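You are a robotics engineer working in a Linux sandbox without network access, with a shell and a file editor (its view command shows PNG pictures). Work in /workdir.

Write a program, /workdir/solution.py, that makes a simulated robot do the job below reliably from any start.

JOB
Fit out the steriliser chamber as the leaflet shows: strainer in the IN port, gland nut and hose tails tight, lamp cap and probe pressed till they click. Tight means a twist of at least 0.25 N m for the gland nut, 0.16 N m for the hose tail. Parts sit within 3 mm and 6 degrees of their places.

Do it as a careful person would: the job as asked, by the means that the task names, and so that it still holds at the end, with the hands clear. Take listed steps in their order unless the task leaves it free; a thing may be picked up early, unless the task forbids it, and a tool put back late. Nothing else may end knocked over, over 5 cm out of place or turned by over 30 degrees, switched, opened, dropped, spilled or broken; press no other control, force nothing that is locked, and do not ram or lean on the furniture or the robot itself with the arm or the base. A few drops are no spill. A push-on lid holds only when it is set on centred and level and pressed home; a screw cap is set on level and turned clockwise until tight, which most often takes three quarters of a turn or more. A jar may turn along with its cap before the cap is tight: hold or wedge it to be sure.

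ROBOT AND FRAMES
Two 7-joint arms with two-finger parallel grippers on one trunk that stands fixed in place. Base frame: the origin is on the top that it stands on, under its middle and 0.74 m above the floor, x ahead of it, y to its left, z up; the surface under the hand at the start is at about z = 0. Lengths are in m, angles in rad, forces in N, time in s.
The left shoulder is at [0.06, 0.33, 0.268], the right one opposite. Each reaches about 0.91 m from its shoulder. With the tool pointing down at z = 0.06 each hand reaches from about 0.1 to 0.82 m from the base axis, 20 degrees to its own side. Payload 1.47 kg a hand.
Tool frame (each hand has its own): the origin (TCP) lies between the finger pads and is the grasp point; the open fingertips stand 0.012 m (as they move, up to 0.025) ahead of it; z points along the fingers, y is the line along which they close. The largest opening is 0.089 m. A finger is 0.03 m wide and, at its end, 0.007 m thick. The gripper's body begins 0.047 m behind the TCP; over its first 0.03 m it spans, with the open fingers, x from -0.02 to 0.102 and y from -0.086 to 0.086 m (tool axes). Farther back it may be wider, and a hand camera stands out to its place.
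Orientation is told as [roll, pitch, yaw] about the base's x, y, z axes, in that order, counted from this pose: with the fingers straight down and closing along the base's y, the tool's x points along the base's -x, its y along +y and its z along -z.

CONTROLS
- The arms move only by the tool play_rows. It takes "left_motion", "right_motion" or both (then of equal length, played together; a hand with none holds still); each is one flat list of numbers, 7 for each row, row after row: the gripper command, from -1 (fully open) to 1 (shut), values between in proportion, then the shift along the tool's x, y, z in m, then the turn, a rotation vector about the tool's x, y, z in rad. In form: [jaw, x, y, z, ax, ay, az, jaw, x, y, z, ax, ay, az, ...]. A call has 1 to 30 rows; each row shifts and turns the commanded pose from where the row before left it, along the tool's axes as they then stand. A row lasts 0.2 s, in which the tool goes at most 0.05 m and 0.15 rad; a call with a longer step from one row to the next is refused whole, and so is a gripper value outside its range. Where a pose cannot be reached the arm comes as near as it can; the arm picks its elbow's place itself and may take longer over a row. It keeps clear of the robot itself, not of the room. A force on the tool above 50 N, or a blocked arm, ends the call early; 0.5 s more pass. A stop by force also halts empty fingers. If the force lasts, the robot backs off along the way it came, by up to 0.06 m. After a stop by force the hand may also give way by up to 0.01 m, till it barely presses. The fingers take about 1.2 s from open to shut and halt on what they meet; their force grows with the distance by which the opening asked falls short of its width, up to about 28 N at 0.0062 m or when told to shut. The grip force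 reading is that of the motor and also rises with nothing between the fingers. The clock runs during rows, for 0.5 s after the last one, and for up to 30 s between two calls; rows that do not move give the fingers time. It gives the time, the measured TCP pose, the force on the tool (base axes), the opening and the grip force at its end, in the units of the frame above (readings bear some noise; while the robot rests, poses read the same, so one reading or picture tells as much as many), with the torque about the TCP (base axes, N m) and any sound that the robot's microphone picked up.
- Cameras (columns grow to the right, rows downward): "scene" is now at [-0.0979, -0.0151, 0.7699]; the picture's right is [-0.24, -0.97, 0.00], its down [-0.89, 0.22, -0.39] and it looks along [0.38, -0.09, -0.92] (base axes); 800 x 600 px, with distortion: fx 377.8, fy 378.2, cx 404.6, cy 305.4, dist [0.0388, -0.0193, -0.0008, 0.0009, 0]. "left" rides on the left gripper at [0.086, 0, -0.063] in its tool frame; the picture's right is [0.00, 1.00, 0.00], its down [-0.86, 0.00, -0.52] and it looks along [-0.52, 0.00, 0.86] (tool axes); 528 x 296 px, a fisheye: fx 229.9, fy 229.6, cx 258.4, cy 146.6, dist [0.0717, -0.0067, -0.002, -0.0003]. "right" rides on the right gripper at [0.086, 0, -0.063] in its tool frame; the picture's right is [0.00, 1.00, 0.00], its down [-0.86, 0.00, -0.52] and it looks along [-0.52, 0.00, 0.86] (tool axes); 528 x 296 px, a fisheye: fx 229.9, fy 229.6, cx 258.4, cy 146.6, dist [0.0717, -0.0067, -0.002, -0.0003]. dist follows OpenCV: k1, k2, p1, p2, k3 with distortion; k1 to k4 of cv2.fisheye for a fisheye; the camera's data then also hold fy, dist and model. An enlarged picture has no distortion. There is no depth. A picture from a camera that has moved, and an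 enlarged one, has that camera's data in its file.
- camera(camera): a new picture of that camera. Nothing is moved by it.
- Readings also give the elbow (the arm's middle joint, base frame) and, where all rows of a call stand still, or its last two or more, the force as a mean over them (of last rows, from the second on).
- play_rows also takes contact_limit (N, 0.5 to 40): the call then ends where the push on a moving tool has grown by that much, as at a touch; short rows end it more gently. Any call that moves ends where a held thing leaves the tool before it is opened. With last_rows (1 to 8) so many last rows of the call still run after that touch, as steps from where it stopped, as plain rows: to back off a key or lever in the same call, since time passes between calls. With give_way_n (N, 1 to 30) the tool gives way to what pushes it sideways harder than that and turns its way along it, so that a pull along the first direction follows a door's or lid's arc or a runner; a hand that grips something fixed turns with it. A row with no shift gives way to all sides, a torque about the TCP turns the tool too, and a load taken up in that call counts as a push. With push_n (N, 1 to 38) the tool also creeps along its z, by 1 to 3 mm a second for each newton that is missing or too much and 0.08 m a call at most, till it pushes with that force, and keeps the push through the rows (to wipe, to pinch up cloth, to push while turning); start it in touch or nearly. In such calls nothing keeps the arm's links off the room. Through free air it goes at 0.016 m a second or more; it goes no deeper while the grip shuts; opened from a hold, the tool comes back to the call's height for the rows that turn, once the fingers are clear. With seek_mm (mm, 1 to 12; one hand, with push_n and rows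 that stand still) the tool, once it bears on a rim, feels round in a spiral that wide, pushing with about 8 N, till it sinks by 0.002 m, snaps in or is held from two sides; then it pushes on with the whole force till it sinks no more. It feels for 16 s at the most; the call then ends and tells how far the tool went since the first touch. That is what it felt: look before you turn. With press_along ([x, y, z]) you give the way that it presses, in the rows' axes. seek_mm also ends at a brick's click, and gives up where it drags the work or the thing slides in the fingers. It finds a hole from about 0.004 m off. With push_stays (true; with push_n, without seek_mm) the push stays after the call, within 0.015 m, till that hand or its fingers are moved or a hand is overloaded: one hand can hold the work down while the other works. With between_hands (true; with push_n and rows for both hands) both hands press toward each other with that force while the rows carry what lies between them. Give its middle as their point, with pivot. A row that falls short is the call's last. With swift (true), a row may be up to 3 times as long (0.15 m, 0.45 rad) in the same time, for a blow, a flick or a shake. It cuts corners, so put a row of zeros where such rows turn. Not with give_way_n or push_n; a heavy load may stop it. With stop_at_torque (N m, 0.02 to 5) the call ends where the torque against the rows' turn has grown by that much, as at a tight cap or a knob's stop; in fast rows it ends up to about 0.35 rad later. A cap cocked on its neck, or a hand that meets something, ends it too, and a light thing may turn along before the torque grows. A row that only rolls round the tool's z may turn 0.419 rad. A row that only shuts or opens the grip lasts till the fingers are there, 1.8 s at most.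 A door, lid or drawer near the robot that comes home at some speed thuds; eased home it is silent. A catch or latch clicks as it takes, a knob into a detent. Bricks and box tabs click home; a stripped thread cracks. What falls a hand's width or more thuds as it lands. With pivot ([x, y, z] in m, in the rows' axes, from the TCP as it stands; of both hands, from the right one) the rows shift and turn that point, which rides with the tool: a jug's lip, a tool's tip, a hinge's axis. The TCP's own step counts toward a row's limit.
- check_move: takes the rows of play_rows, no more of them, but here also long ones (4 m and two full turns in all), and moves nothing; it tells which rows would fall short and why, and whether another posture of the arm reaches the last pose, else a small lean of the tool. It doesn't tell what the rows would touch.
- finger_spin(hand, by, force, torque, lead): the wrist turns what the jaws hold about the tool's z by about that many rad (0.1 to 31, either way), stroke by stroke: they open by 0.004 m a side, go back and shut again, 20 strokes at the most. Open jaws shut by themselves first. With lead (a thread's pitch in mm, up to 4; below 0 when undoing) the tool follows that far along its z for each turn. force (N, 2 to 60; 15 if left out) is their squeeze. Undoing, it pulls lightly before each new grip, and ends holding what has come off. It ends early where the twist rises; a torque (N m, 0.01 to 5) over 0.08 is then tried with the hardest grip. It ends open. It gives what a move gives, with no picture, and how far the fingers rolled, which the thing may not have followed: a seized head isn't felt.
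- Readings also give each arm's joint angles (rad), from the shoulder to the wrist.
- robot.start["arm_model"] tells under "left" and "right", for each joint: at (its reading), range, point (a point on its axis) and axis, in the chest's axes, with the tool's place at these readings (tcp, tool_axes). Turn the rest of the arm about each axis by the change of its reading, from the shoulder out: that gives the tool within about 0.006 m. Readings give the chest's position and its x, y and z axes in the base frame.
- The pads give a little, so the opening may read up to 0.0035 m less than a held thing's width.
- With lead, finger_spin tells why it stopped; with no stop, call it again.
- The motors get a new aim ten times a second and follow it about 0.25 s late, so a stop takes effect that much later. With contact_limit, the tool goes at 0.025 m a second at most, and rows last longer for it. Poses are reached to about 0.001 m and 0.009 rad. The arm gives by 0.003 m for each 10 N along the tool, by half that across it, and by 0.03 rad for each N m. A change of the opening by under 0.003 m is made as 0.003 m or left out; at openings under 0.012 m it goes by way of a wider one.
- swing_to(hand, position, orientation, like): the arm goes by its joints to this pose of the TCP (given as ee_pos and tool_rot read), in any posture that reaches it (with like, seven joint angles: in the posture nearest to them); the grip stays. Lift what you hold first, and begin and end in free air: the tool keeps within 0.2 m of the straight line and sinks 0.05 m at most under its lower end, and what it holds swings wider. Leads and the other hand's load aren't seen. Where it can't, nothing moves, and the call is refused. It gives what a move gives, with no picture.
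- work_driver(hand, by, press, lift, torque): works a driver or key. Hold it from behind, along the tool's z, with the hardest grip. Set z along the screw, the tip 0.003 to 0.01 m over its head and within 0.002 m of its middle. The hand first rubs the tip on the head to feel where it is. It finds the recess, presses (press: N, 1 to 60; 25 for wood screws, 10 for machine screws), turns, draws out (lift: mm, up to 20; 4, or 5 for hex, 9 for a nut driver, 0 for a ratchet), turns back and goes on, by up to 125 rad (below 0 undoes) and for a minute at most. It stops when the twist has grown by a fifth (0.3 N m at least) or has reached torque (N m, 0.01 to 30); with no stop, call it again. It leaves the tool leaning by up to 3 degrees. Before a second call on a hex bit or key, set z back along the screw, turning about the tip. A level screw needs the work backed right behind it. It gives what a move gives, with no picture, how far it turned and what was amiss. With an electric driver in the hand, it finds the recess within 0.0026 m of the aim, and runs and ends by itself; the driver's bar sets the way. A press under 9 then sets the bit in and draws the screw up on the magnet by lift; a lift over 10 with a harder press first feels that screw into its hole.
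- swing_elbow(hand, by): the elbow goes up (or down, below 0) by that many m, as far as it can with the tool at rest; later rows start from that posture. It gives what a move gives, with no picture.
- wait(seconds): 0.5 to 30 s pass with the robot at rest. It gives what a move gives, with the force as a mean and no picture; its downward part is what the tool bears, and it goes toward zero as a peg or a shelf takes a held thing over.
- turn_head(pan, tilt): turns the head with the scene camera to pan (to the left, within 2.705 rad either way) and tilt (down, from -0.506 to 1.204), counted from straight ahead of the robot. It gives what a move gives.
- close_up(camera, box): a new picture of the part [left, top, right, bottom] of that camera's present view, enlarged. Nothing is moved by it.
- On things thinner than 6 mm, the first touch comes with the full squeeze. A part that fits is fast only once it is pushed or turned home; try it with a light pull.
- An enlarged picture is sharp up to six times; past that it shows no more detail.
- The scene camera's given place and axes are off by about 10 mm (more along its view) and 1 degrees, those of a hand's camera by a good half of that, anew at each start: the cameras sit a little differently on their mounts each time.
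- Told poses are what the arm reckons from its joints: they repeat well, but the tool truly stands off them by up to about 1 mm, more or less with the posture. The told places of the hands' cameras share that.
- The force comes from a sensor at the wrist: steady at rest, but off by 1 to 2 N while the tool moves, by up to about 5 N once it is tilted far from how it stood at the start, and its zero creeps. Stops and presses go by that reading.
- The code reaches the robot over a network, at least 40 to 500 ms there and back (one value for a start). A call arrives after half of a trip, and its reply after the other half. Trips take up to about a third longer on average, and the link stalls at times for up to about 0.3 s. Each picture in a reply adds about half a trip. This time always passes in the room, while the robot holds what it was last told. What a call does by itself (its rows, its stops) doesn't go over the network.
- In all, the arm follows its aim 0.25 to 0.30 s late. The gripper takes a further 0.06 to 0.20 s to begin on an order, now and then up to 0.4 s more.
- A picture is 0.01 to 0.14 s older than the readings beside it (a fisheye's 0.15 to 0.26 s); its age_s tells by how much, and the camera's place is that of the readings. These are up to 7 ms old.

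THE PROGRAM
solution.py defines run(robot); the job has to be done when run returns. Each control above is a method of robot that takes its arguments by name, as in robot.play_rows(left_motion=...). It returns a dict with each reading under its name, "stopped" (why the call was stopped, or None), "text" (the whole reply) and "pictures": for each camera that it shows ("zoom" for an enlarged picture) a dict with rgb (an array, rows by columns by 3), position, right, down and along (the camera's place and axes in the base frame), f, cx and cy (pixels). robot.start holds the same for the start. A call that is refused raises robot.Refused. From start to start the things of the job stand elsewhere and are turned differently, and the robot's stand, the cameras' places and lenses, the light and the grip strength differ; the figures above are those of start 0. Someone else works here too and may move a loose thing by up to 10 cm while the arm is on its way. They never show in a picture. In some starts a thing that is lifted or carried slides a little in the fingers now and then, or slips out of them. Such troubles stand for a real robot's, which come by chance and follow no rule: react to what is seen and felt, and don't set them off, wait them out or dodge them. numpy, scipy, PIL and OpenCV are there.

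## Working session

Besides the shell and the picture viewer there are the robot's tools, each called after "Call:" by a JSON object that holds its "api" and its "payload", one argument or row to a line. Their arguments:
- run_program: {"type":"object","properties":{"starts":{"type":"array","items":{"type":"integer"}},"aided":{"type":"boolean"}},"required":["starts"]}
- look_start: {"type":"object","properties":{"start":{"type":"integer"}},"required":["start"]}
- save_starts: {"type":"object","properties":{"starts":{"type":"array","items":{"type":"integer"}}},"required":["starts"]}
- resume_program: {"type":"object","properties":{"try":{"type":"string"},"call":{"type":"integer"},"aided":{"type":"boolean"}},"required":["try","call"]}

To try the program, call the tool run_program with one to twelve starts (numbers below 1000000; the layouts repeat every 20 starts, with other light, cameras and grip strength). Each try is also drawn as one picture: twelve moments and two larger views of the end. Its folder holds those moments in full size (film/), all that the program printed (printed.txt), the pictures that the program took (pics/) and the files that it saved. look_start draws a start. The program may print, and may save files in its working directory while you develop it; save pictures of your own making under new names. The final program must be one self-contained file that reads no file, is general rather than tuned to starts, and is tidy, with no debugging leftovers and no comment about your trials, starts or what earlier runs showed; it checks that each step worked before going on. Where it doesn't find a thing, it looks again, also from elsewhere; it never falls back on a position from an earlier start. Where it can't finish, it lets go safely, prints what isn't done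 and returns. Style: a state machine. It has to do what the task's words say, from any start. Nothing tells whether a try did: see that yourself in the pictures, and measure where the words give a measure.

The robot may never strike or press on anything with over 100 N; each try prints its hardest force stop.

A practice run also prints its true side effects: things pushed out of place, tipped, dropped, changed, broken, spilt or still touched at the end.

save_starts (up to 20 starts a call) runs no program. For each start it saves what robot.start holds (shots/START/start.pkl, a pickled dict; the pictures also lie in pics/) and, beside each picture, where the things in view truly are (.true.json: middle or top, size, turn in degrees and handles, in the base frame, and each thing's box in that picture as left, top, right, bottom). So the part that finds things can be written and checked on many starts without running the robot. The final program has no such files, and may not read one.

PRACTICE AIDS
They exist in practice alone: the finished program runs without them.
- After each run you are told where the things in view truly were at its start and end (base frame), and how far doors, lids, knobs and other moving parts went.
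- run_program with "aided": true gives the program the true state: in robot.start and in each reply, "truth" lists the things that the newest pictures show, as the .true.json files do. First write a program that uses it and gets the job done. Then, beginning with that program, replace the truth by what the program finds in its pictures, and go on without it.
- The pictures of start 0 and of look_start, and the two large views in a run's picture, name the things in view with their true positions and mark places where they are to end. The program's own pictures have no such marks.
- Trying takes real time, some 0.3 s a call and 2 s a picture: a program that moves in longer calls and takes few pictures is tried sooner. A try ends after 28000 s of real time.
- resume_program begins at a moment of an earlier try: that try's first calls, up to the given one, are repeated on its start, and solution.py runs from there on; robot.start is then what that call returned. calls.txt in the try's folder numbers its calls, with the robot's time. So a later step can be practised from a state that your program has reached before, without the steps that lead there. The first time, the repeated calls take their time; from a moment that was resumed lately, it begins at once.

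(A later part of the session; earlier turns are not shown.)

```bash
cd /workdir && cat src/e_vision.py src/f_rig.py
```

```text
# ---------------------------------------------------------------- pictures

def told_pose(picture):
    axes = np.array([picture["right"], picture["down"], picture["along"]], float).T
    return pose(picture["position"], turn(rotvec_of(axes)))


@dataclass
class Calibration:
    """How a camera sits on its mount, and the tones in which it shows white."""
    correction: np.ndarray = field(default_factory=lambda: np.eye(4))
    white: np.ndarray = field(default_factory=lambda: np.zeros(3))


class View:
    """A picture with its lens and its camera's corrected pose."""

    def __init__(self, picture, told, calibration):
        self.rgb = picture["rgb"]
        self.told, self.calibration = told, calibration
        self.frame = told @ calibration.correction
        self.focal = vec(picture["f"], picture.get("fy", picture["f"]))
        self.centre = vec(picture["cx"], picture["cy"])
        self.model, self.dist = picture.get("model"), picture.get("dist")
        self.size = vec(*self.rgb.shape[1::-1])
        self.blockers = []
        self.filtered = {}

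    @property
    def eye(self):
        return self.frame[:3, 3]

    def behind(self, solids):
        """The same view with more things that may hide others."""
        view = copy.copy(self)
        view.blockers = [*self.blockers, *solids]
        return view

    def lens(self, points):
        """Pixels of points given in the camera's frame."""
        flat = points[..., :2] / np.maximum(points[..., 2:], 1e-3)
        if self.model == "fisheye":
            angle = np.arctan2(length(points[..., :2]), points[..., 2])
            flat = unit(points[..., :2]) * (angle * np.polyval([*self.dist[::-1], 1], angle ** 2))[..., None]
        elif self.model == "radial":
            k1, k2, p1, p2, k3 = self.dist
            x, y = flat[..., 0], flat[..., 1]
            square = np.minimum(x * x + y * y, 2.5)
            scale = np.polyval([k3, k2, k1, 1], square)
            flat = np.stack([x * scale + 2 * p1 * x * y + p2 * (square + 2 * x * x),
                             y * scale + 2 * p2 * x * y + p1 * (square + 2 * y * y)], -1)
        return flat * self.focal + self.centre

    def project(self, points):
        return self.lens((points - self.eye) @ self.frame[:3, :3])

    def shows(self, pixels, border=2):
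        return ((pixels > border) & (pixels < self.size - 1 - border)).all(-1)

    def visible(self, points):
        shown = self.shows(self.project(points))
        shown[shown] = ~hidden(points[shown], self.eye, self.blockers)
        return shown

    def covered(self, solids):
        """1 at the pixels that one of the solids covers, else 0."""
        mask = np.zeros(self.rgb.shape[:2], np.uint8)
        for solid in solids:
            points = (solid.skin(max(solid.half.max() / 5, 0.004)) - self.eye) @ self.frame[:3, :3]
            if solid.opaque and (points[:, 2] > 0.01).any():
                pixels = np.clip(self.lens(points[points[:, 2] > 0.01]), -2e4, 2e4).astype(np.int32)
                cv2.fillConvexPoly(mask, cv2.convexHull(pixels), 1)
        return mask

    def tensor(self):
        """Edge strength, and edge direction as a doubled angle, at each pixel; the noise level is 1."""
        if "tensor" not in self.filtered:
            image = cv2.GaussianBlur(np.log(self.rgb.astype(np.float32) + 60), (0, 0), 1.0)
            across, down = cv2.Sobel(image, -1, 1, 0), cv2.Sobel(image, -1, 0, 1)
            xx, yy, xy = (across * across).sum(2), (down * down).sum(2), (across * down).sum(2)
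            noise = 4 * np.median(xx + yy) + 0.002
            self.filtered["tensor"] = np.dstack([xx + yy, xx - yy, 2 * xy]) / np.float32(noise)
        return self.filtered["tensor"]

    def directions(self, blur):
        """The direction of clear edges, blurred by about so many pixels."""
        blur = 1.3 ** round(math.log(max(blur, 0.5), 1.3))
        if blur not in self.filtered:
            tensor = self.tensor()
            self.filtered[blur] = cv2.GaussianBlur(tensor[..., 1:] / (tensor[..., :1] + 1), (0, 0), blur)
        return self.filtered[blur]

    def tones(self):
        """Red against blue, green against both, and brightness, at each pixel."""
        if "tones" not in self.filtered:
            red, green, blue = cv2.split(np.log(cv2.blur(self.rgb, (3, 3)).astype(np.float32) + 12))
            self.filtered["tones"] = np.dstack([red - blue, green - (red + blue) / 2, (red + green + blue) / 3])
        return self.filtered["tones"]

    def likeness(self, colour):
        """How well each pixel lies within the colour's ranges of tones, from 0 to 1."""
        if colour not in self.filtered:
            low, high = np.transpose(colour) + self.calibration.white
            outside = np.maximum(np.maximum(low - self.tones(), self.tones() - high), 0) / vec(0.045, 0.03, 0.25)
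            self.filtered[colour] = np.exp(-(outside ** 2).sum(2)).astype(np.float32)
        return self.filtered[colour]

    def at(self, image, points):
        """The values of an image of this view where the points appear."""
        return sample(image, self.project(points)[:, None])[:, 0]


def sample(image, pixels):
    pixels = pixels.astype(np.float32)
    rows = pixels.reshape(-1, pixels.shape[-2], 2)
    values = np.concatenate([cv2.remap(image, rows[i:i + 30000], None, cv2.INTER_LINEAR)
                             for i in range(0, len(rows), 30000)])
    return values.reshape(pixels.shape[:-1] + image.shape[2:])


class Outline:
    """The edges of some solids that a view should show when the solids stand at a pose in its camera's frame."""

    def __init__(self, view, solids, relative, spacing):
        self.view = view
        eye = inverse(relative)[:3, 3]
        points, tangents = map(np.vstack, zip(*(solid.edges(eye, spacing) for solid in solids)))
        seen = apply(relative, points)
        pixels = view.lens(seen)
        along = view.lens(seen + 1e-4 * tangents @ relative[:3, :3].T) - pixels
        facing = ~hidden(points, eye, solids)
        keep = facing & view.shows(pixels, 4) & (seen[:, 2] > 0.02)
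        keep[keep] = ~hidden(apply(view.frame, seen[keep]), view.eye, view.blockers)
        self.shown = keep.sum() / max(facing.sum(), 1)
        self.points, self.pixels = points[keep], pixels[keep]
        self.normals = unit(along[keep, ::-1] * vec(1, -1))
        self.doubled = np.c_[self.normals[:, 0] ** 2 - self.normals[:, 1] ** 2, 2 * self.normals.prod(1)]
        self.scale = view.focal[0] / np.abs(relative[2, 3])

    def agreement(self, relatives, blur):
        """How well the picture's edges run along the outline, from -1 to 1, at each of many poses."""
        if len(self.points) < 8:
            return np.zeros(len(relatives))
        values = sample(self.view.directions(blur * self.scale), self.view.lens(apply(relatives, self.points)))
        return (values * self.doubled).sum(-1).mean(-1) * min(self.shown / 0.7, 1)

    def match(self, reach):
        """Finds the picture's edge beside each point of the outline, and how much to trust it."""
        self.targets, self.trust = self.pixels, np.zeros(len(self.points))
        if not len(self.points):
            return
        span = max(reach * self.scale, 1.5)
        offsets = np.linspace(-span, span, 2 * int(2 * span) + 1)
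        tensor = sample(self.view.tensor(), self.pixels[:, None] + self.normals[:, None] * offsets[:, None])
        aligned = (tensor[..., 1:] * self.doubled[:, None]).sum(-1)
        strength = np.sqrt(np.maximum(tensor[..., 0] + aligned, 0) / 2)
        before, here, after = strength[:, :-2], strength[:, 1:-1], strength[:, 2:]
        quality = np.clip(aligned / (tensor[..., 0] + 2), 0, 1)[:, 1:-1] ** 3 * ((here >= before) & (here > after))
        merit = quality * here ** 0.5 * np.exp(-1.5 * (offsets[1:-1] / span) ** 2)
        pick = np.arange(len(merit)), merit.argmax(1)
        bend = np.minimum(before[pick] - 2 * here[pick] + after[pick], -1e-6)
        fine = np.clip((before[pick] - after[pick]) / bend / 2, -0.5, 0.5) * (offsets[1] - offsets[0])
        self.targets = self.pixels + self.normals * (offsets[1:-1][pick[1]] + fine)[:, None]
        self.trust = quality[pick]

    def misfit(self, relative):
        """Distance in m from each point of the outline to the edge that it was matched with."""
        return ((self.view.lens(apply(relative, self.points)) - self.targets) * self.normals).sum(1) / self.scale


def refine(sightings, values, spread, reaches, spacing=0.002, prior=None):
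    """Fits values to the edges in pictures; a sighting is (view, solids, values -> pose in the camera's frame).

    Returns the values and the share of the outline that lies on an edge of the picture."""
    values = np.array(values, float)
    prior = values.copy() if prior is None else prior
    for reach in reaches:
        outlines = [Outline(view, solids, relative(values), spacing) for view, solids, relative in sightings]
        for outline in outlines:
            outline.match(reach)
        trust = np.concatenate([outline.trust for outline in outlines])
        if len(trust) < 8:
            return values, 0.0

        def misfit(trial):
            return np.concatenate([o.misfit(s[2](trial)) for o, s in zip(outlines, sightings)])

        errors = misfit(values)
        slopes = np.array([misfit(values + 0.01 * step) - errors for step in np.diag(spread)]).T / 0.01
        change = np.zeros(len(values))
        for width in reach * vec(0.6, 0.4, 0.3, 0.25, 0.25):
            weight = trust / (1 + ((errors + slopes @ change) / width) ** 2) ** 2 * spacing / 0.01 / 0.0003 ** 2
            change = np.linalg.solve(slopes.T @ (slopes * weight[:, None]) + np.eye(len(values)),
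                                     (prior - values) / spread - slopes.T @ (weight * errors))
        values += change * spread
        errors += slopes @ change
    return values, float(np.mean(trust / (1 + (errors / (0.5 * reaches[-1])) ** 4)))


def nudge(values):
    """A small change of pose from three shifts and a rotation vector."""
    return pose(values[:3], turn(values[3:6]))


def standing(values):
    """The pose of a thing on the table from x, y and its turn."""
    return pose([values[0], values[1], 0], about_z(values[2]))


def spread_over(*halves, step):
    """Shifts on a grid, out to the given distance along each axis."""
    return grid(*[np.arange(-round(half / step), round(half / step) + 1) * step for half in halves])


def sweep(view, solids, frames, shifts, step, spacing=0.003, merit=None):
    """Tries each pose at all the shifts; returns each at the shift where its outline agrees best, the best first."""
    to_camera, results = inverse(view.frame), []
    for frame in frames:
        trials = shifted(frame, shifts)
        scores = Outline(view, solids, to_camera @ frame, spacing).agreement(to_camera @ trials, step / 2)
        if merit:
            scores = scores + merit(trials)
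        results.append((scores.max(), trials[scores.argmax()]))
    return [frame for _, frame in sorted(results, key=lambda result: -result[0])]


# ---------------------------------------------------------------- the robot

class Setback(Exception):
    """Something did not work; the step may be tried again."""


class Unreachable(Setback):
    """The arm did not get where it was sent."""


class Rig:
    """The robot with its latest readings."""

    def __init__(self, robot):
        self.robot = robot
        self.readings = dict(robot.start)
        self.settled = True
        self.clicks = 0
        self.calibration = Calibration()    # of the scene camera
        self.overview = None
        self.arms = [Arm(self, hand) for hand in HANDS]

    def call(self, control, **arguments):
        reply = getattr(self.robot, control)(**arguments)
        self.readings.update(reply)
        self.clicks += any(sound in str(reply.get("heard")) for sound in ("snap", "click"))
        if control in ("play_rows", "swing_to", "turn_head"):
            self.settled = False
        return reply

    def settle(self):
        if not self.settled:
            self.call("wait", seconds=0.5)
            self.settled = True

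    def picture(self, camera, region=None):
        self.settle()
        if region is None:
            return self.call("camera", camera=camera)["pictures"][camera]
        return self.call("close_up", camera=camera, box=region)["pictures"]["zoom"]

    def look(self, points=None, margin=0.0):
        """A picture from the scene camera, enlarged round the points if there are any."""
        region = None
        if points is not None:
            region = region_round(View(self.overview, told_pose(self.overview), self.calibration), np.atleast_2d(points), margin)
        picture = self.picture("scene", region)
        if region is None:
            self.overview = picture
        return View(picture, told_pose(picture), self.calibration)

    def other(self, arm):
        return self.arms[arm is self.arms[0]]


def region_round(view, points, margin):
    """The part of a view that holds the points with a margin in m round them, or None."""
    pixels = view.project(points)
    if not view.shows(pixels.mean(0), 4):
        return None
    border = margin * view.focal[0] / length(points - view.eye).min()
    half = max((np.ptp(pixels, axis=0) / 2 + border).max(), view.size[0] / 20)
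    middle = (pixels.min(0) + pixels.max(0)) / 2
    return [int(v) for v in (*np.maximum(middle - half, 0), *np.minimum(middle + half, view.size))]


class Arm:
    """One arm with its hand, its camera and the pose that it was last told to take."""

    def __init__(self, rig, hand):
        self.rig, self.hand = rig, hand
        self.chain = Chain(hand, rig.readings)
        self.lens = rig.readings["pictures"][hand]
        self.calibration = Calibration()
        self.chamber = None     # the chamber's pose as this arm reckons it
        self.aim = self.tool
        self.opening = FULL_OPENING
        self.part = None        # what it holds
        self.hold = None        # that part's pose in the tool frame

    def reading(self, name):
        return np.array(self.rig.readings[f"{self.hand}_{name}"], float)

    @property
    def tool(self):
        return pose(self.reading("ee_pos"), Rotation.from_euler("xyz", self.reading("tool_rot")).as_matrix() @ FINGERS_DOWN)

    @property
    def joints(self):
        return self.reading("joint angles")

    @property
    def width(self):
        return float(self.reading("grip_width"))

    @property
    def force(self):
        return self.reading("contact_force")

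    @property
    def twist(self):
        """The torque with which a thing resists being turned clockwise, seen from above."""
        return float(self.reading("wrist_torque")[2])

    def rows_to(self, goal, step, angle):
        """Rows that lead straight from the present aim to the goal."""
        shift = goal[:3, 3] - self.aim[:3, 3]
        rotvec = rotvec_of(self.aim[:3, :3].T @ goal[:3, :3])
        count = int(max(length(shift) / step, length(rotvec) / angle)) + 1
        return [np.r_[shift / count @ self.aim[:3, :3] @ turn(rotvec * i / count), rotvec / count] for i in range(count)]

    def motion(self, rows):
        jaw = float(np.clip(1 - 2 * self.opening / FULL_OPENING, -1, 1))
        return {f"{self.hand}_motion": [float(value) for row in rows for value in (jaw, *row)]}

    def play(self, rows, **options):
        """Plays the rows; returns why they were stopped, or None."""
        for first in range(0, len(rows), 30):
            stopped = self.rig.call("play_rows", **self.motion(rows[first:first + 30]), **options)["stopped"]
            if stopped:
                return stopped
        return None

    def glide(self, goal, step=0.03, angle=0.12, **options):
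        """Goes straight to the goal; returns why it was stopped short of it, or None."""
        begin = self.aim
        stopped = self.play(self.rows_to(goal, step, angle), **options)
        self.aim = goal
        if stopped and "measured" in stopped:
            self.aim = self.tool
        elif stopped:
            way = np.r_[goal[:3, 3] - begin[:3, 3], 0.05 * rotvec_of(goal[:3, :3] @ begin[:3, :3].T)]
            gone = np.r_[self.tool[:3, 3] - begin[:3, 3], 0.05 * rotvec_of(self.tool[:3, :3] @ begin[:3, :3].T)]
            way *= gone @ way / (way @ way + 1e-12)
            self.aim = pose(begin[:3, 3] + way[:3], turn(way[3:] / 0.05) @ begin[:3, :3])
        if not same_pose(self.aim, self.tool, 0.002 + 0.0004 * length(self.force), 0.04):
            self.aim = self.tool
        return stopped

    def move(self, goal, **options):
        """Goes straight to the goal through free air."""
        for _ in range(2):
            stopped = self.glide(goal, **options)
            if stopped:
                raise Setback(f"the {self.hand} hand {stopped}")
            if self.aim is goal:
                return
        if not same_pose(goal, self.tool, 0.005, 0.06):
            raise Unreachable(f"the {self.hand} hand fell short")

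    def can_glide(self, goal):
        reply = self.rig.call("check_move", **self.motion(self.rows_to(goal, 0.04, 0.4)))
        return "short by" not in reply["text"]

    def swing(self, goal, joints):
        orientation = Rotation.from_matrix(goal[:3, :3] @ FINGERS_DOWN).as_euler("xyz")
        try:
            stopped = self.rig.call("swing_to", hand=self.hand, position=goal[:3, 3].tolist(),
                                    orientation=orientation.tolist(), like=joints.tolist())["stopped"]
        except self.rig.robot.Refused as refusal:
            raise Unreachable(f"the {self.hand} arm cannot swing there: {refusal}")
        self.aim = goal
        if stopped or not same_pose(goal, self.tool, 0.01, 0.06):
            self.aim = self.tool
            raise (Setback if stopped else Unreachable)(f"the {self.hand} arm's swing fell short: {stopped}")

    def grip(self, opening):
        opening = float(np.clip(opening, 0, FULL_OPENING))
        if abs(opening - self.opening) > 0.001:
            self.opening = opening
            self.play([np.zeros(6)])

    def look(self, points=None, margin=0.0):
        """A picture from the hand's camera, enlarged round the points if there are any."""
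        region = None
        if points is not None:
            region = region_round(View(self.lens, self.aim @ CAMERA_MOUNT, self.calibration), np.atleast_2d(points), margin)
        picture = self.rig.picture(self.hand, region)
        tool = pose(self.tool[:3, 3], (told_pose(picture) @ inverse(CAMERA_MOUNT))[:3, :3])
        view = View(picture, tool @ CAMERA_MOUNT, self.calibration)
        view.tool = tool
        view.blockers = placed(finger_solids(self.width) + hand_solids(self.width)[:4], tool)
        return view


def same_pose(a, b, distance, angle):
    return length(a[:3, 3] - b[:3, 3]) < distance and length(rotvec_of(a[:3, :3] @ b[:3, :3].T)) < angle
```

```bash
cd /workdir && cat src/g_world.py src/h_plan.py
```

```text
# ---------------------------------------------------------------- the table and the ways across it

LINK_RADII = (0.07, 0.07, 0.06, 0.05)
# Points of the hand, each with the distance that the robot keeps between it and the axis of the arm's foot.
HAND_POINTS = np.array([[0, 0, 0, 0.112], [0, 0, -0.1, 0.125], [0, 0, -0.2, 0.165], [0.092, 0, -0.08, 0.095],
                        [0, 0.06, -0.05, 0.095], [0, -0.06, -0.05, 0.095]])


@functools.cache
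def hand_cloud(millimetres):
    """Points on the fingertips, and on the rest of the hand."""
    opening = millimetres / 1000
    tips = np.vstack([solid.skin(0.005) for solid in finger_solids(opening)])
    rest = np.vstack([solid.skin(0.014) for solid in hand_solids(opening) + CAMERA_SOLIDS])
    return tips[tips[:, 2] > -0.01], rest


def load_cloud(kind, hold):
    return apply(hold, np.vstack([solid.skin(0.008) for solid in kind.solids]))


def nearest(points, solids):
    """For each set of points, the least distance to any of the solids, told up to 0.03 m."""
    middles = points.mean(1)
    reach = length(points - middles[:, None]).max(1) + 0.03
    gaps = np.full(len(points), 0.03)
    for solid in solids:
        near = solid.distance(middles) < reach
        if near.any():
            gaps[near] = np.minimum(gaps[near], solid.distance(points[near]).min(1))
    return gaps


class World:
    """Where things are, as far as they have been seen."""

    def __init__(self, rig):
        self.rig = rig
        self.chamber = self.leaflet = self.block = None
        self.scenery = []
        self.foreign = np.zeros((0, 3))     # places where there is no bare mat
        self.dropped = set()                # kinds of part that have left the fingers on the way
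        self.parts = [Part(step.kind) for step in STEPS]
        self.stand = MAST + [s for arm in rig.arms for s in placed(ARM_FOOT, pose(arm.chain.shoulder * [1, 1, 0]))]

    def things(self, without=None):
        """All that stands on the table, but for one part."""
        solids = self.stand + self.scenery
        for shape, frame in [(CHAMBER, self.chamber), (LEAFLET, self.leaflet), (BLOCK, self.block),
                             *((part.kind.solids, part.frame) for part in self.parts if part is not without)]:
            if frame is not None:
                solids += placed(shape, frame)
        return solids

    def upright_things(self):
        """The fixed things that a loose part cannot lie on."""
        fitted = [solid for part in self.parts if part.fitted for solid in placed(part.kind.solids, part.frame)]
        return self.stand + self.scenery + placed(LEAFLET, self.leaflet) + placed(CHAMBER[1:], self.chamber) + fitted

    def floor(self, spot):
        """The height of the surface at a spot: that of the chamber's plate, of the block or of the table."""
        for solid, frame in ((CHAMBER[0], self.chamber), (BLOCK[0], self.block)):
            if frame is not None and solid.at(frame).distance(vec(*spot[:2], solid.half[2])) < 0:
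                return 2 * solid.half[2]
        return 0.0

    @staticmethod
    def arm_solids(arm, joints):
        tools, points, _ = arm.chain.forward(joints)
        corners = points[0, [1, 2, 3, 4, 6]]
        links = [rod(a - unit(b - a) * 0.04, b + unit(b - a) * 0.04, radius)
                 for a, b, radius in zip(corners[:-1], corners[1:], LINK_RADII)]
        return links + placed([box((-60, 112), (-90, 90), (-160, 25))], tools[0])

    def leeway(self, arm, corners, tools):
        """How much farther the arm stays from the other's shoulder and from its own foot than the robot demands."""
        corners = np.concatenate([corners[:, 2:], tools[:, None, :3, 3]], 1)
        points = np.linspace(corners[:, :-1], corners[:, 1:], 6, axis=1).reshape(len(tools), -1, 1, 3)
        shoulder = self.rig.other(arm).chain.shoulder
        across = length(points - np.linspace(shoulder, shoulder * [0.3, 0.8, 1] + UP * 0.18, 4)).min((1, 2)) - 0.205
        hand = apply(tools, HAND_POINTS[:, :3])
        demanded = HAND_POINTS[:, 3] - 0.014 * np.clip((0.053 - hand[..., 2]) / 0.025, 0, 1)
        foot = (length(hand[..., :2] - arm.chain.shoulder[:2]) - demanded).min(1)
        return np.minimum(np.minimum(across, foot), 0.03)

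    def clearance(self, arm, tools, joints, opening, solids, load=None):
        """The room left round the fingertips, round the rest of the hand and round the links."""
        tips, rest = hand_cloud(round(1000 * opening))
        tips, rest = apply(tools, tips if load is None else np.vstack([tips, load])), apply(tools, rest)
        corners = arm.chain.forward(joints)[1][:, [1, 2, 3, 4, 6]]
        others = [s for s in solids if length(s.frame[:2, 3] - arm.chain.shoulder[:2]) > 0.09]
        links = self.leeway(arm, corners, tools)
        for i, radius in enumerate(LINK_RADII):
            points = np.linspace(corners[:, i], corners[:, i + 1], 8, axis=1)
            gaps = [solid.distance(points).min(1) for solid in others] + [points[..., 2].min(1)]
            links = np.minimum(links, np.min(gaps, 0) - radius)
        return (np.where(tips[..., 2].min(1) > 0.0003, nearest(tips, solids), -1),
                np.minimum(nearest(rest, solids), rest[..., 2].min(1)), links)

    def route(self, arm, begin, end, opening, solids, load=None, barred=()):
        """The quickest chain of (pose, posture) from begin to end that keeps well clear of the solids, or None."""

        def room(postures):
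            tools = arm.chain.forward(postures)[0]
            return np.min(self.clearance(arm, tools, postures, opening, solids, load), 0)

        def free(first, last):
            postures = np.linspace(first, last, int(np.abs(last - first).max() / 0.05) + 3)
            gaps = room(postures)
            places = arm.chain.forward(postures)[0][:, :3, 3]
            from_ends = length(places[:, None] - places[[0, -1]])
            return (gaps >= np.minimum((gaps[[0, -1]] - 0.002 + 0.15 * from_ends).min(1), 0.018)).all()

        stops = [begin, end, *self.waypoints(arm, begin, end)]
        postures = np.array([posture for _, posture in stops])
        times = np.abs(postures[:, None] - postures).max(2) + 1.2
        times[2:][room(postures[2:]) < 0.015] = np.inf
        for leg in barred:
            times[np.ix_(*[np.abs(postures - posture).max(1) < 0.2 for posture in leg])] = np.inf
        tested = set()
        while True:
            total, before = dijkstra(times, indices=0, return_predecessors=True)
            if np.isinf(total[1]):
                return None
            path = [1]
            while path[0]:
                path.insert(0, before[path[0]])
            for leg in zip(path[:-1], path[1:]):
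                if leg not in tested and not free(*postures[list(leg)]):
                    times[leg] = np.inf
                    break
                tested.add(leg)
            else:
                return [stops[i] for i in path[1:]]

    @staticmethod
    def waypoints(arm, begin, end):
        """Poses above both ends of a journey, and postures with the hand drawn in."""
        stops = []
        for frame, posture in (begin, end):
            frames = shifted(frame, np.outer([0.04, 0.1, 0.18, 0.28], UP))
            solutions, margins = arm.chain.solve(frames, posture)
            stops += [stop for *stop, margin in zip(frames, solutions, margins) if margin > 0.02]
        for share in (0, 0.5, 1):
            between = begin[1] + share * (end[1] - begin[1])
            for lean, elbow, wrist in ((-0.45, 2.3, 1.3), (-0.1, 1.7, 1.54)):
                posture = vec(between[0], lean, 0, elbow, 0, wrist, between[6])
                stops.append((arm.chain.forward(posture)[0][0], posture))
        return stops

    def travel(self, arm, goal, joints):
        """Takes the arm to the goal by a free route, and by another where the robot refuses that."""
        other, barred = self.rig.other(arm), []
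        solids = self.things(arm.part) + self.arm_solids(other, other.joints)
        load = arm.part and load_cloud(arm.part.kind, arm.hold)
        while len(barred) < 3:
            stops = self.route(arm, (arm.aim, arm.joints), (goal, joints), max(arm.opening, arm.width), solids, load, barred)
            if not stops:
                break
            try:
                for frame, posture in stops:
                    self.go(arm, frame, posture)
                return
            except Unreachable:
                barred.append((arm.joints, posture))
        raise Unreachable(f"no free way for the {arm.hand} arm")

    def go(self, arm, frame, posture):
        if np.abs(posture - arm.joints).max() < 0.7 and length((frame - arm.aim)[:2, 3]) < 0.015 and arm.can_glide(frame):
            arm.move(frame)
            return
        for leg in self.legs(arm, arm.joints, posture)[:-1]:
            arm.swing(arm.chain.forward(leg)[0][0], leg)
        arm.swing(frame, posture)

    def legs(self, arm, first, last):
        """Cuts a swing that would bow far from the straight line, so that it runs as foreseen."""
        places = arm.chain.forward(np.linspace(first, last, 21))[0][:, :3, 3]
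        bow = length(places - np.linspace(places[0], places[-1], 21)).max()
        if bow < 0.15 and places[:, 2].min() > places[[0, -1], 2].min() - 0.035:
            return [last]
        return self.legs(arm, first, (first + last) / 2) + self.legs(arm, (first + last) / 2, last)

    @staticmethod
    def parking(arm):
        """Out to the arm's own side, with its camera on the table round its foot."""
        bearing = arm.chain.side * 1.05
        frame = pose(arm.chain.shoulder + [0.36 * math.cos(bearing), 0.36 * math.sin(bearing), 0.05],
                     tool_rotation(bearing + np.pi))
        return frame, arm.chain.solve(frame)[0][0]

    def park(self, arm):
        frame, joints = self.parking(arm)
        if not same_pose(arm.aim, frame, 0.01, 0.1):
            self.travel(arm, frame, joints)


# ---------------------------------------------------------------- choosing grips

SPINS = np.arange(24) * np.pi / 12
LEANING_TILTS = (0, -0.2, -0.35, -0.5, -0.62, 0.2, 0.35, 0.5)
TURNING_TILTS = (-1.02, 1.02, 0.56, -0.56, 0.72, -0.72, 1.12)
ACROSS_TILTS = tuple(side * (LEVEL + lean) for lean in (0, -0.25, 0.25, -0.5, 0.5) for side in (1, -1))


def grasp_frame(kind, frame, tilt, past_axis):
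    """The tool's pose in the frame of a part that rests like the given one, leaning from its axis by the tilt.

    On a lying part, the deeper corner of the pads reaches so far past its axis."""
    rotation, tip = tool_rotation(0, tilt), fingertip(kind.width)
    if past_axis:
        point = vec(0, 0, tip - (past_axis - 0.0152 * abs(math.cos(tilt))) / abs(math.sin(tilt)))
        along = np.linspace(-0.03, 0.03, 121)
        on_pad = point + along[:, None] * rotation[2]
        touching = (np.abs(on_pad[:, 0]) < 0.014) & (on_pad[:, 2] < tip)
        height = np.mean(kind.zone) - along[touching].mean()
    else:
        point = vec(-(0.012 if kind is SEAL else 0.008) * np.clip(tilt / 0.3, -1, 1), 0, tip)
        height = kind.tip if frame[2, 2] > 0 else kind.height - kind.zone[1] + 0.004
    if abs(tilt) < 1.3:
        corners = (np.array([[-0.0152, 0, tip], [0.0152, 0, tip]]) - point) @ rotation[2]
        height = max(height, 0.002 - corners.min())
    grasp = pose(UP * height - rotation @ point, rotation)
    return pose(UP * kind.height, FINGERS_DOWN) @ grasp if frame[2, 2] < -0.7 else grasp


def grips_on(frames, grasp):
    """The tool's poses for a grasp on a part at each of the frames, turned about the part's axis."""
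    if abs(frames[0, 2, 2]) > 0.7:
        spins = SPINS
    else:
        spins = vec(0, -0.25, 0.25) + (0 if grasp[0, 2] < 0 else np.pi)
    return (frames[:, None] @ pose(np.zeros(3), about_z(spins)) @ grasp).reshape(-1, 4, 4)


@dataclass
class Reach:
    """A pose to work at, and the pose and posture above it that it is reached from."""
    cost: float
    tool: np.ndarray
    above: np.ndarray
    joints: np.ndarray


@dataclass
class Target:
    """Poses that a part may be put at, from how far above, and whether they lie in the chamber."""
    frames: np.ndarray
    rise: float
    fits: bool = False


@dataclass
class Plan:
    cost: float
    arm: Arm
    grasp: np.ndarray
    opening: float
    take: Reach
    put: Reach
    target: Target


class Planner:
    def __init__(self, world):
        self.world = world
        self.shunned = []       # (arm, pose, extra cost) where something went wrong

    def obstacles(self, arm, without):
        other = self.world.rig.other(arm)
        return self.world.things(without) + self.world.arm_solids(other, self.world.parking(other)[1])

    def best(self, arm, tools, opening, rise=None, without=None, after=None):
        """The cheapest of the poses, or None; it is reached from so far above, or else along the fingers."""
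        solids = self.obstacles(arm, without)
        ways = UP * 0.015 - 0.06 * tools[:, :3, 2] if rise is None else np.tile(UP * rise, (len(tools), 1))
        low, margin = arm.chain.solve(tools)
        high, high_margin = arm.chain.solve(shifted(tools, ways), low)
        margin = np.minimum(margin, high_margin)
        costs = np.where(margin > 0.03, 3 * np.maximum(0.4 - margin, 0), np.inf) + length(tools[:, :3, 3] - arm.chain.shoulder)
        costs += 0.12 * np.abs(high - (arm.joints if after is None else after)).max(1)
        for who, frame, extra in self.shunned:
            if who is arm:
                near = length(tools[:, :3, 3] - frame[:3, 3]) < 0.03
                costs[near & (length(rotvec_of(tools[:, :3, :3] @ frame[:3, :3].T)) < 0.4)] += extra
        for share in (0, 0.4, 1):
            good = np.isfinite(costs)
            if not good.any():
                return None
            tips, rest, links = self.world.clearance(arm, shifted(tools, ways * share)[good],
                                                     (low + share * (high - low))[good], opening, solids)
            crowded = 100 * np.maximum(0.008 - tips, 0) + 60 * np.maximum(0.02 - rest, 0) + 20 * np.maximum(0.03 - links, 0)
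            costs[good] += np.where((tips > 0.0008) & (rest > 0.004) & (links > 0), crowded / (1 + 3 * share), np.inf)
        i = costs.argmin()
        return Reach(costs[i], tools[i], shifted(tools[i], ways[i]), high[i]) if np.isfinite(costs[i]) else None

    @staticmethod
    def lift_for(part):
        """A part that stands in a hole has to come straight up."""
        return 0.075 if part.upright and part.frame[2, 3] > 0.003 else None

    def takes(self, part, frames, tilts):
        """Ways to take the part where it stands or lies: (extra cost, arm, grasp, opening, reach)."""
        kind = part.kind
        deep = None if abs(frames[0, 2, 2]) > 0.7 else min(kind.radius - 0.002, 0.013)
        choices = [(deep, 0.02, 0), (deep, 0.008, 0.6)] + ([(0.0055, 0.02, 1), (0.0055, 0.008, 1.6)] if deep else [])
        for arm in self.world.rig.arms:
            for rank, tilt in enumerate(tilts):
                for past_axis, play, worry in choices:
                    grasp = grasp_frame(kind, frames[0], tilt, past_axis)
                    take = self.best(arm, grips_on(frames, grasp), kind.width + play, self.lift_for(part), part)
                    if take:
                        yield worry + 0.1 * rank, arm, grasp, kind.width + play, take
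                        break

    def put(self, arm, part, grasp, target, after=None):
        return self.best(arm, grips_on(target.frames, grasp), part.kind.width + 0.008, target.rise, part, after)

    def transfer(self, part, target, tilts):
        """The best way to take the part and put it at the target, or None."""
        plans = []
        for worry, arm, grasp, opening, take in self.takes(part, part.frame[None], tilts):
            put = self.put(arm, part, grasp, target, take.joints)
            if put:
                plans.append(Plan(worry + take.cost + put.cost, arm, grasp, opening, take, put, target))
        for plan in sorted(plans, key=lambda plan: plan.cost):
            arm, over_part = plan.arm, (plan.take.above, plan.take.joints)
            solids, load = self.obstacles(arm, part), load_cloud(part.kind, inverse(plan.grasp))
            if (self.world.route(arm, self.world.parking(arm), over_part, plan.opening, solids)
                    and self.world.route(arm, over_part, (plan.put.above, plan.put.joints), part.kind.width, solids, load)):
                return plan
        return None

    def free_spots(self, part, count):
        """Open places on the table, those near the part first."""
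        spots = grid(np.arange(0.14, 0.5, 0.02), np.arange(-0.56, 0.44, 0.02), [0.0])
        spots = spots[np.min([length(spots[:, :2] - arm.chain.shoulder[:2]) for arm in self.world.rig.arms], 0) > 0.25]
        room = np.min([solid.distance(spots + UP * z) for solid in self.world.things(part) for z in (0.01, 0.08)], 0)
        if len(self.world.foreign):
            room = np.minimum(room, 0.02 + KDTree(self.world.foreign).query(spots)[0])
        room -= max(part.kind.height / 2 - 0.025, 0)
        costs = length(spots - part.middle) + 6 * np.maximum(0.12 - room, 0) + np.where(room < 0.05, np.inf, 0)
        chosen = []
        while len(chosen) < count and np.isfinite(costs.min()):
            chosen.append(spots[costs.argmin()])
            costs[length(spots - chosen[-1]) < 0.07] = np.inf
        return chosen

    def fitting(self, part, step):
        """Straight into the chamber; a leaning hand may have to let a long part slide the last of its way."""
        if part.inverted or (part.kind.stands and not part.upright):
            return None
        tilts = TURNING_TILTS if not part.upright else (0,) if part.kind.stands else LEANING_TILTS
        for short in (0, 0.012) if step.entry - step.deep > 0.05 else (0,):
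            seat = self.world.chamber @ pose([*step.place, step.deep + short])
            plan = self.transfer(part, Target(seat[None], step.entry - seat[2, 3] + 0.014, True), tilts)
            if plan:
                return plan
        return None

    def standing_up(self, part):
        """Upright onto an open place."""
        spots = self.free_spots(part, 3) if part.kind.stands and not part.inverted else []
        return spots and self.transfer(part, Target(pose(spots), 0.05), LEANING_TILTS if part.upright else TURNING_TILTS)

    def laying_out(self, part):
        """Lying onto an open place, turned so that a leaning hand can take it."""
        goals = []
        for spot in [] if part.upright else self.free_spots(part, 3):
            frames = np.array([part.kind.resting(spot, LEVEL, bearing) for bearing in SPINS[::2]])
            goals += [part.kind.settled(take.tool @ inverse(grasp))
                      for worry, _, grasp, _, take in self.takes(part, frames, TURNING_TILTS[:2]) if worry + take.cost < 1.6]
        return goals and self.transfer(part, Target(np.array(goals), 0.05), TURNING_TILTS if part.inverted else ACROSS_TILTS)

    def plan(self, part, step=None):
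        """Into the chamber if that is easily done and a step is given, else first to a better place."""
        best, limit = None, np.inf
        ways = [lambda: step and self.fitting(part, step), lambda: self.standing_up(part), lambda: self.laying_out(part)]
        for way in ways:
            plan = way()
            if plan and plan.cost < limit:
                best, limit = plan, plan.cost - 1.2
            if best and (best.cost < 3 or part.moves > 1):
                break
        return best

    def hemmed_in(self, part):
        """Whether the parts that go in before this one would leave no easy way to take it."""
        first = [step.kind for step in STEPS].index(part.kind)
        built = [solid for step in STEPS[:first] for solid in placed(step.kind.solids, seat_of(step, self.world.chamber))]
        scenery, self.world.scenery = self.world.scenery, self.world.scenery + built
        try:
            tilts = LEANING_TILTS if part.upright else TURNING_TILTS + ACROSS_TILTS
            return not any(worry + take.cost < 3 for worry, _, _, _, take in self.takes(part, part.frame[None], tilts))
        finally:
            self.world.scenery = scenery
```

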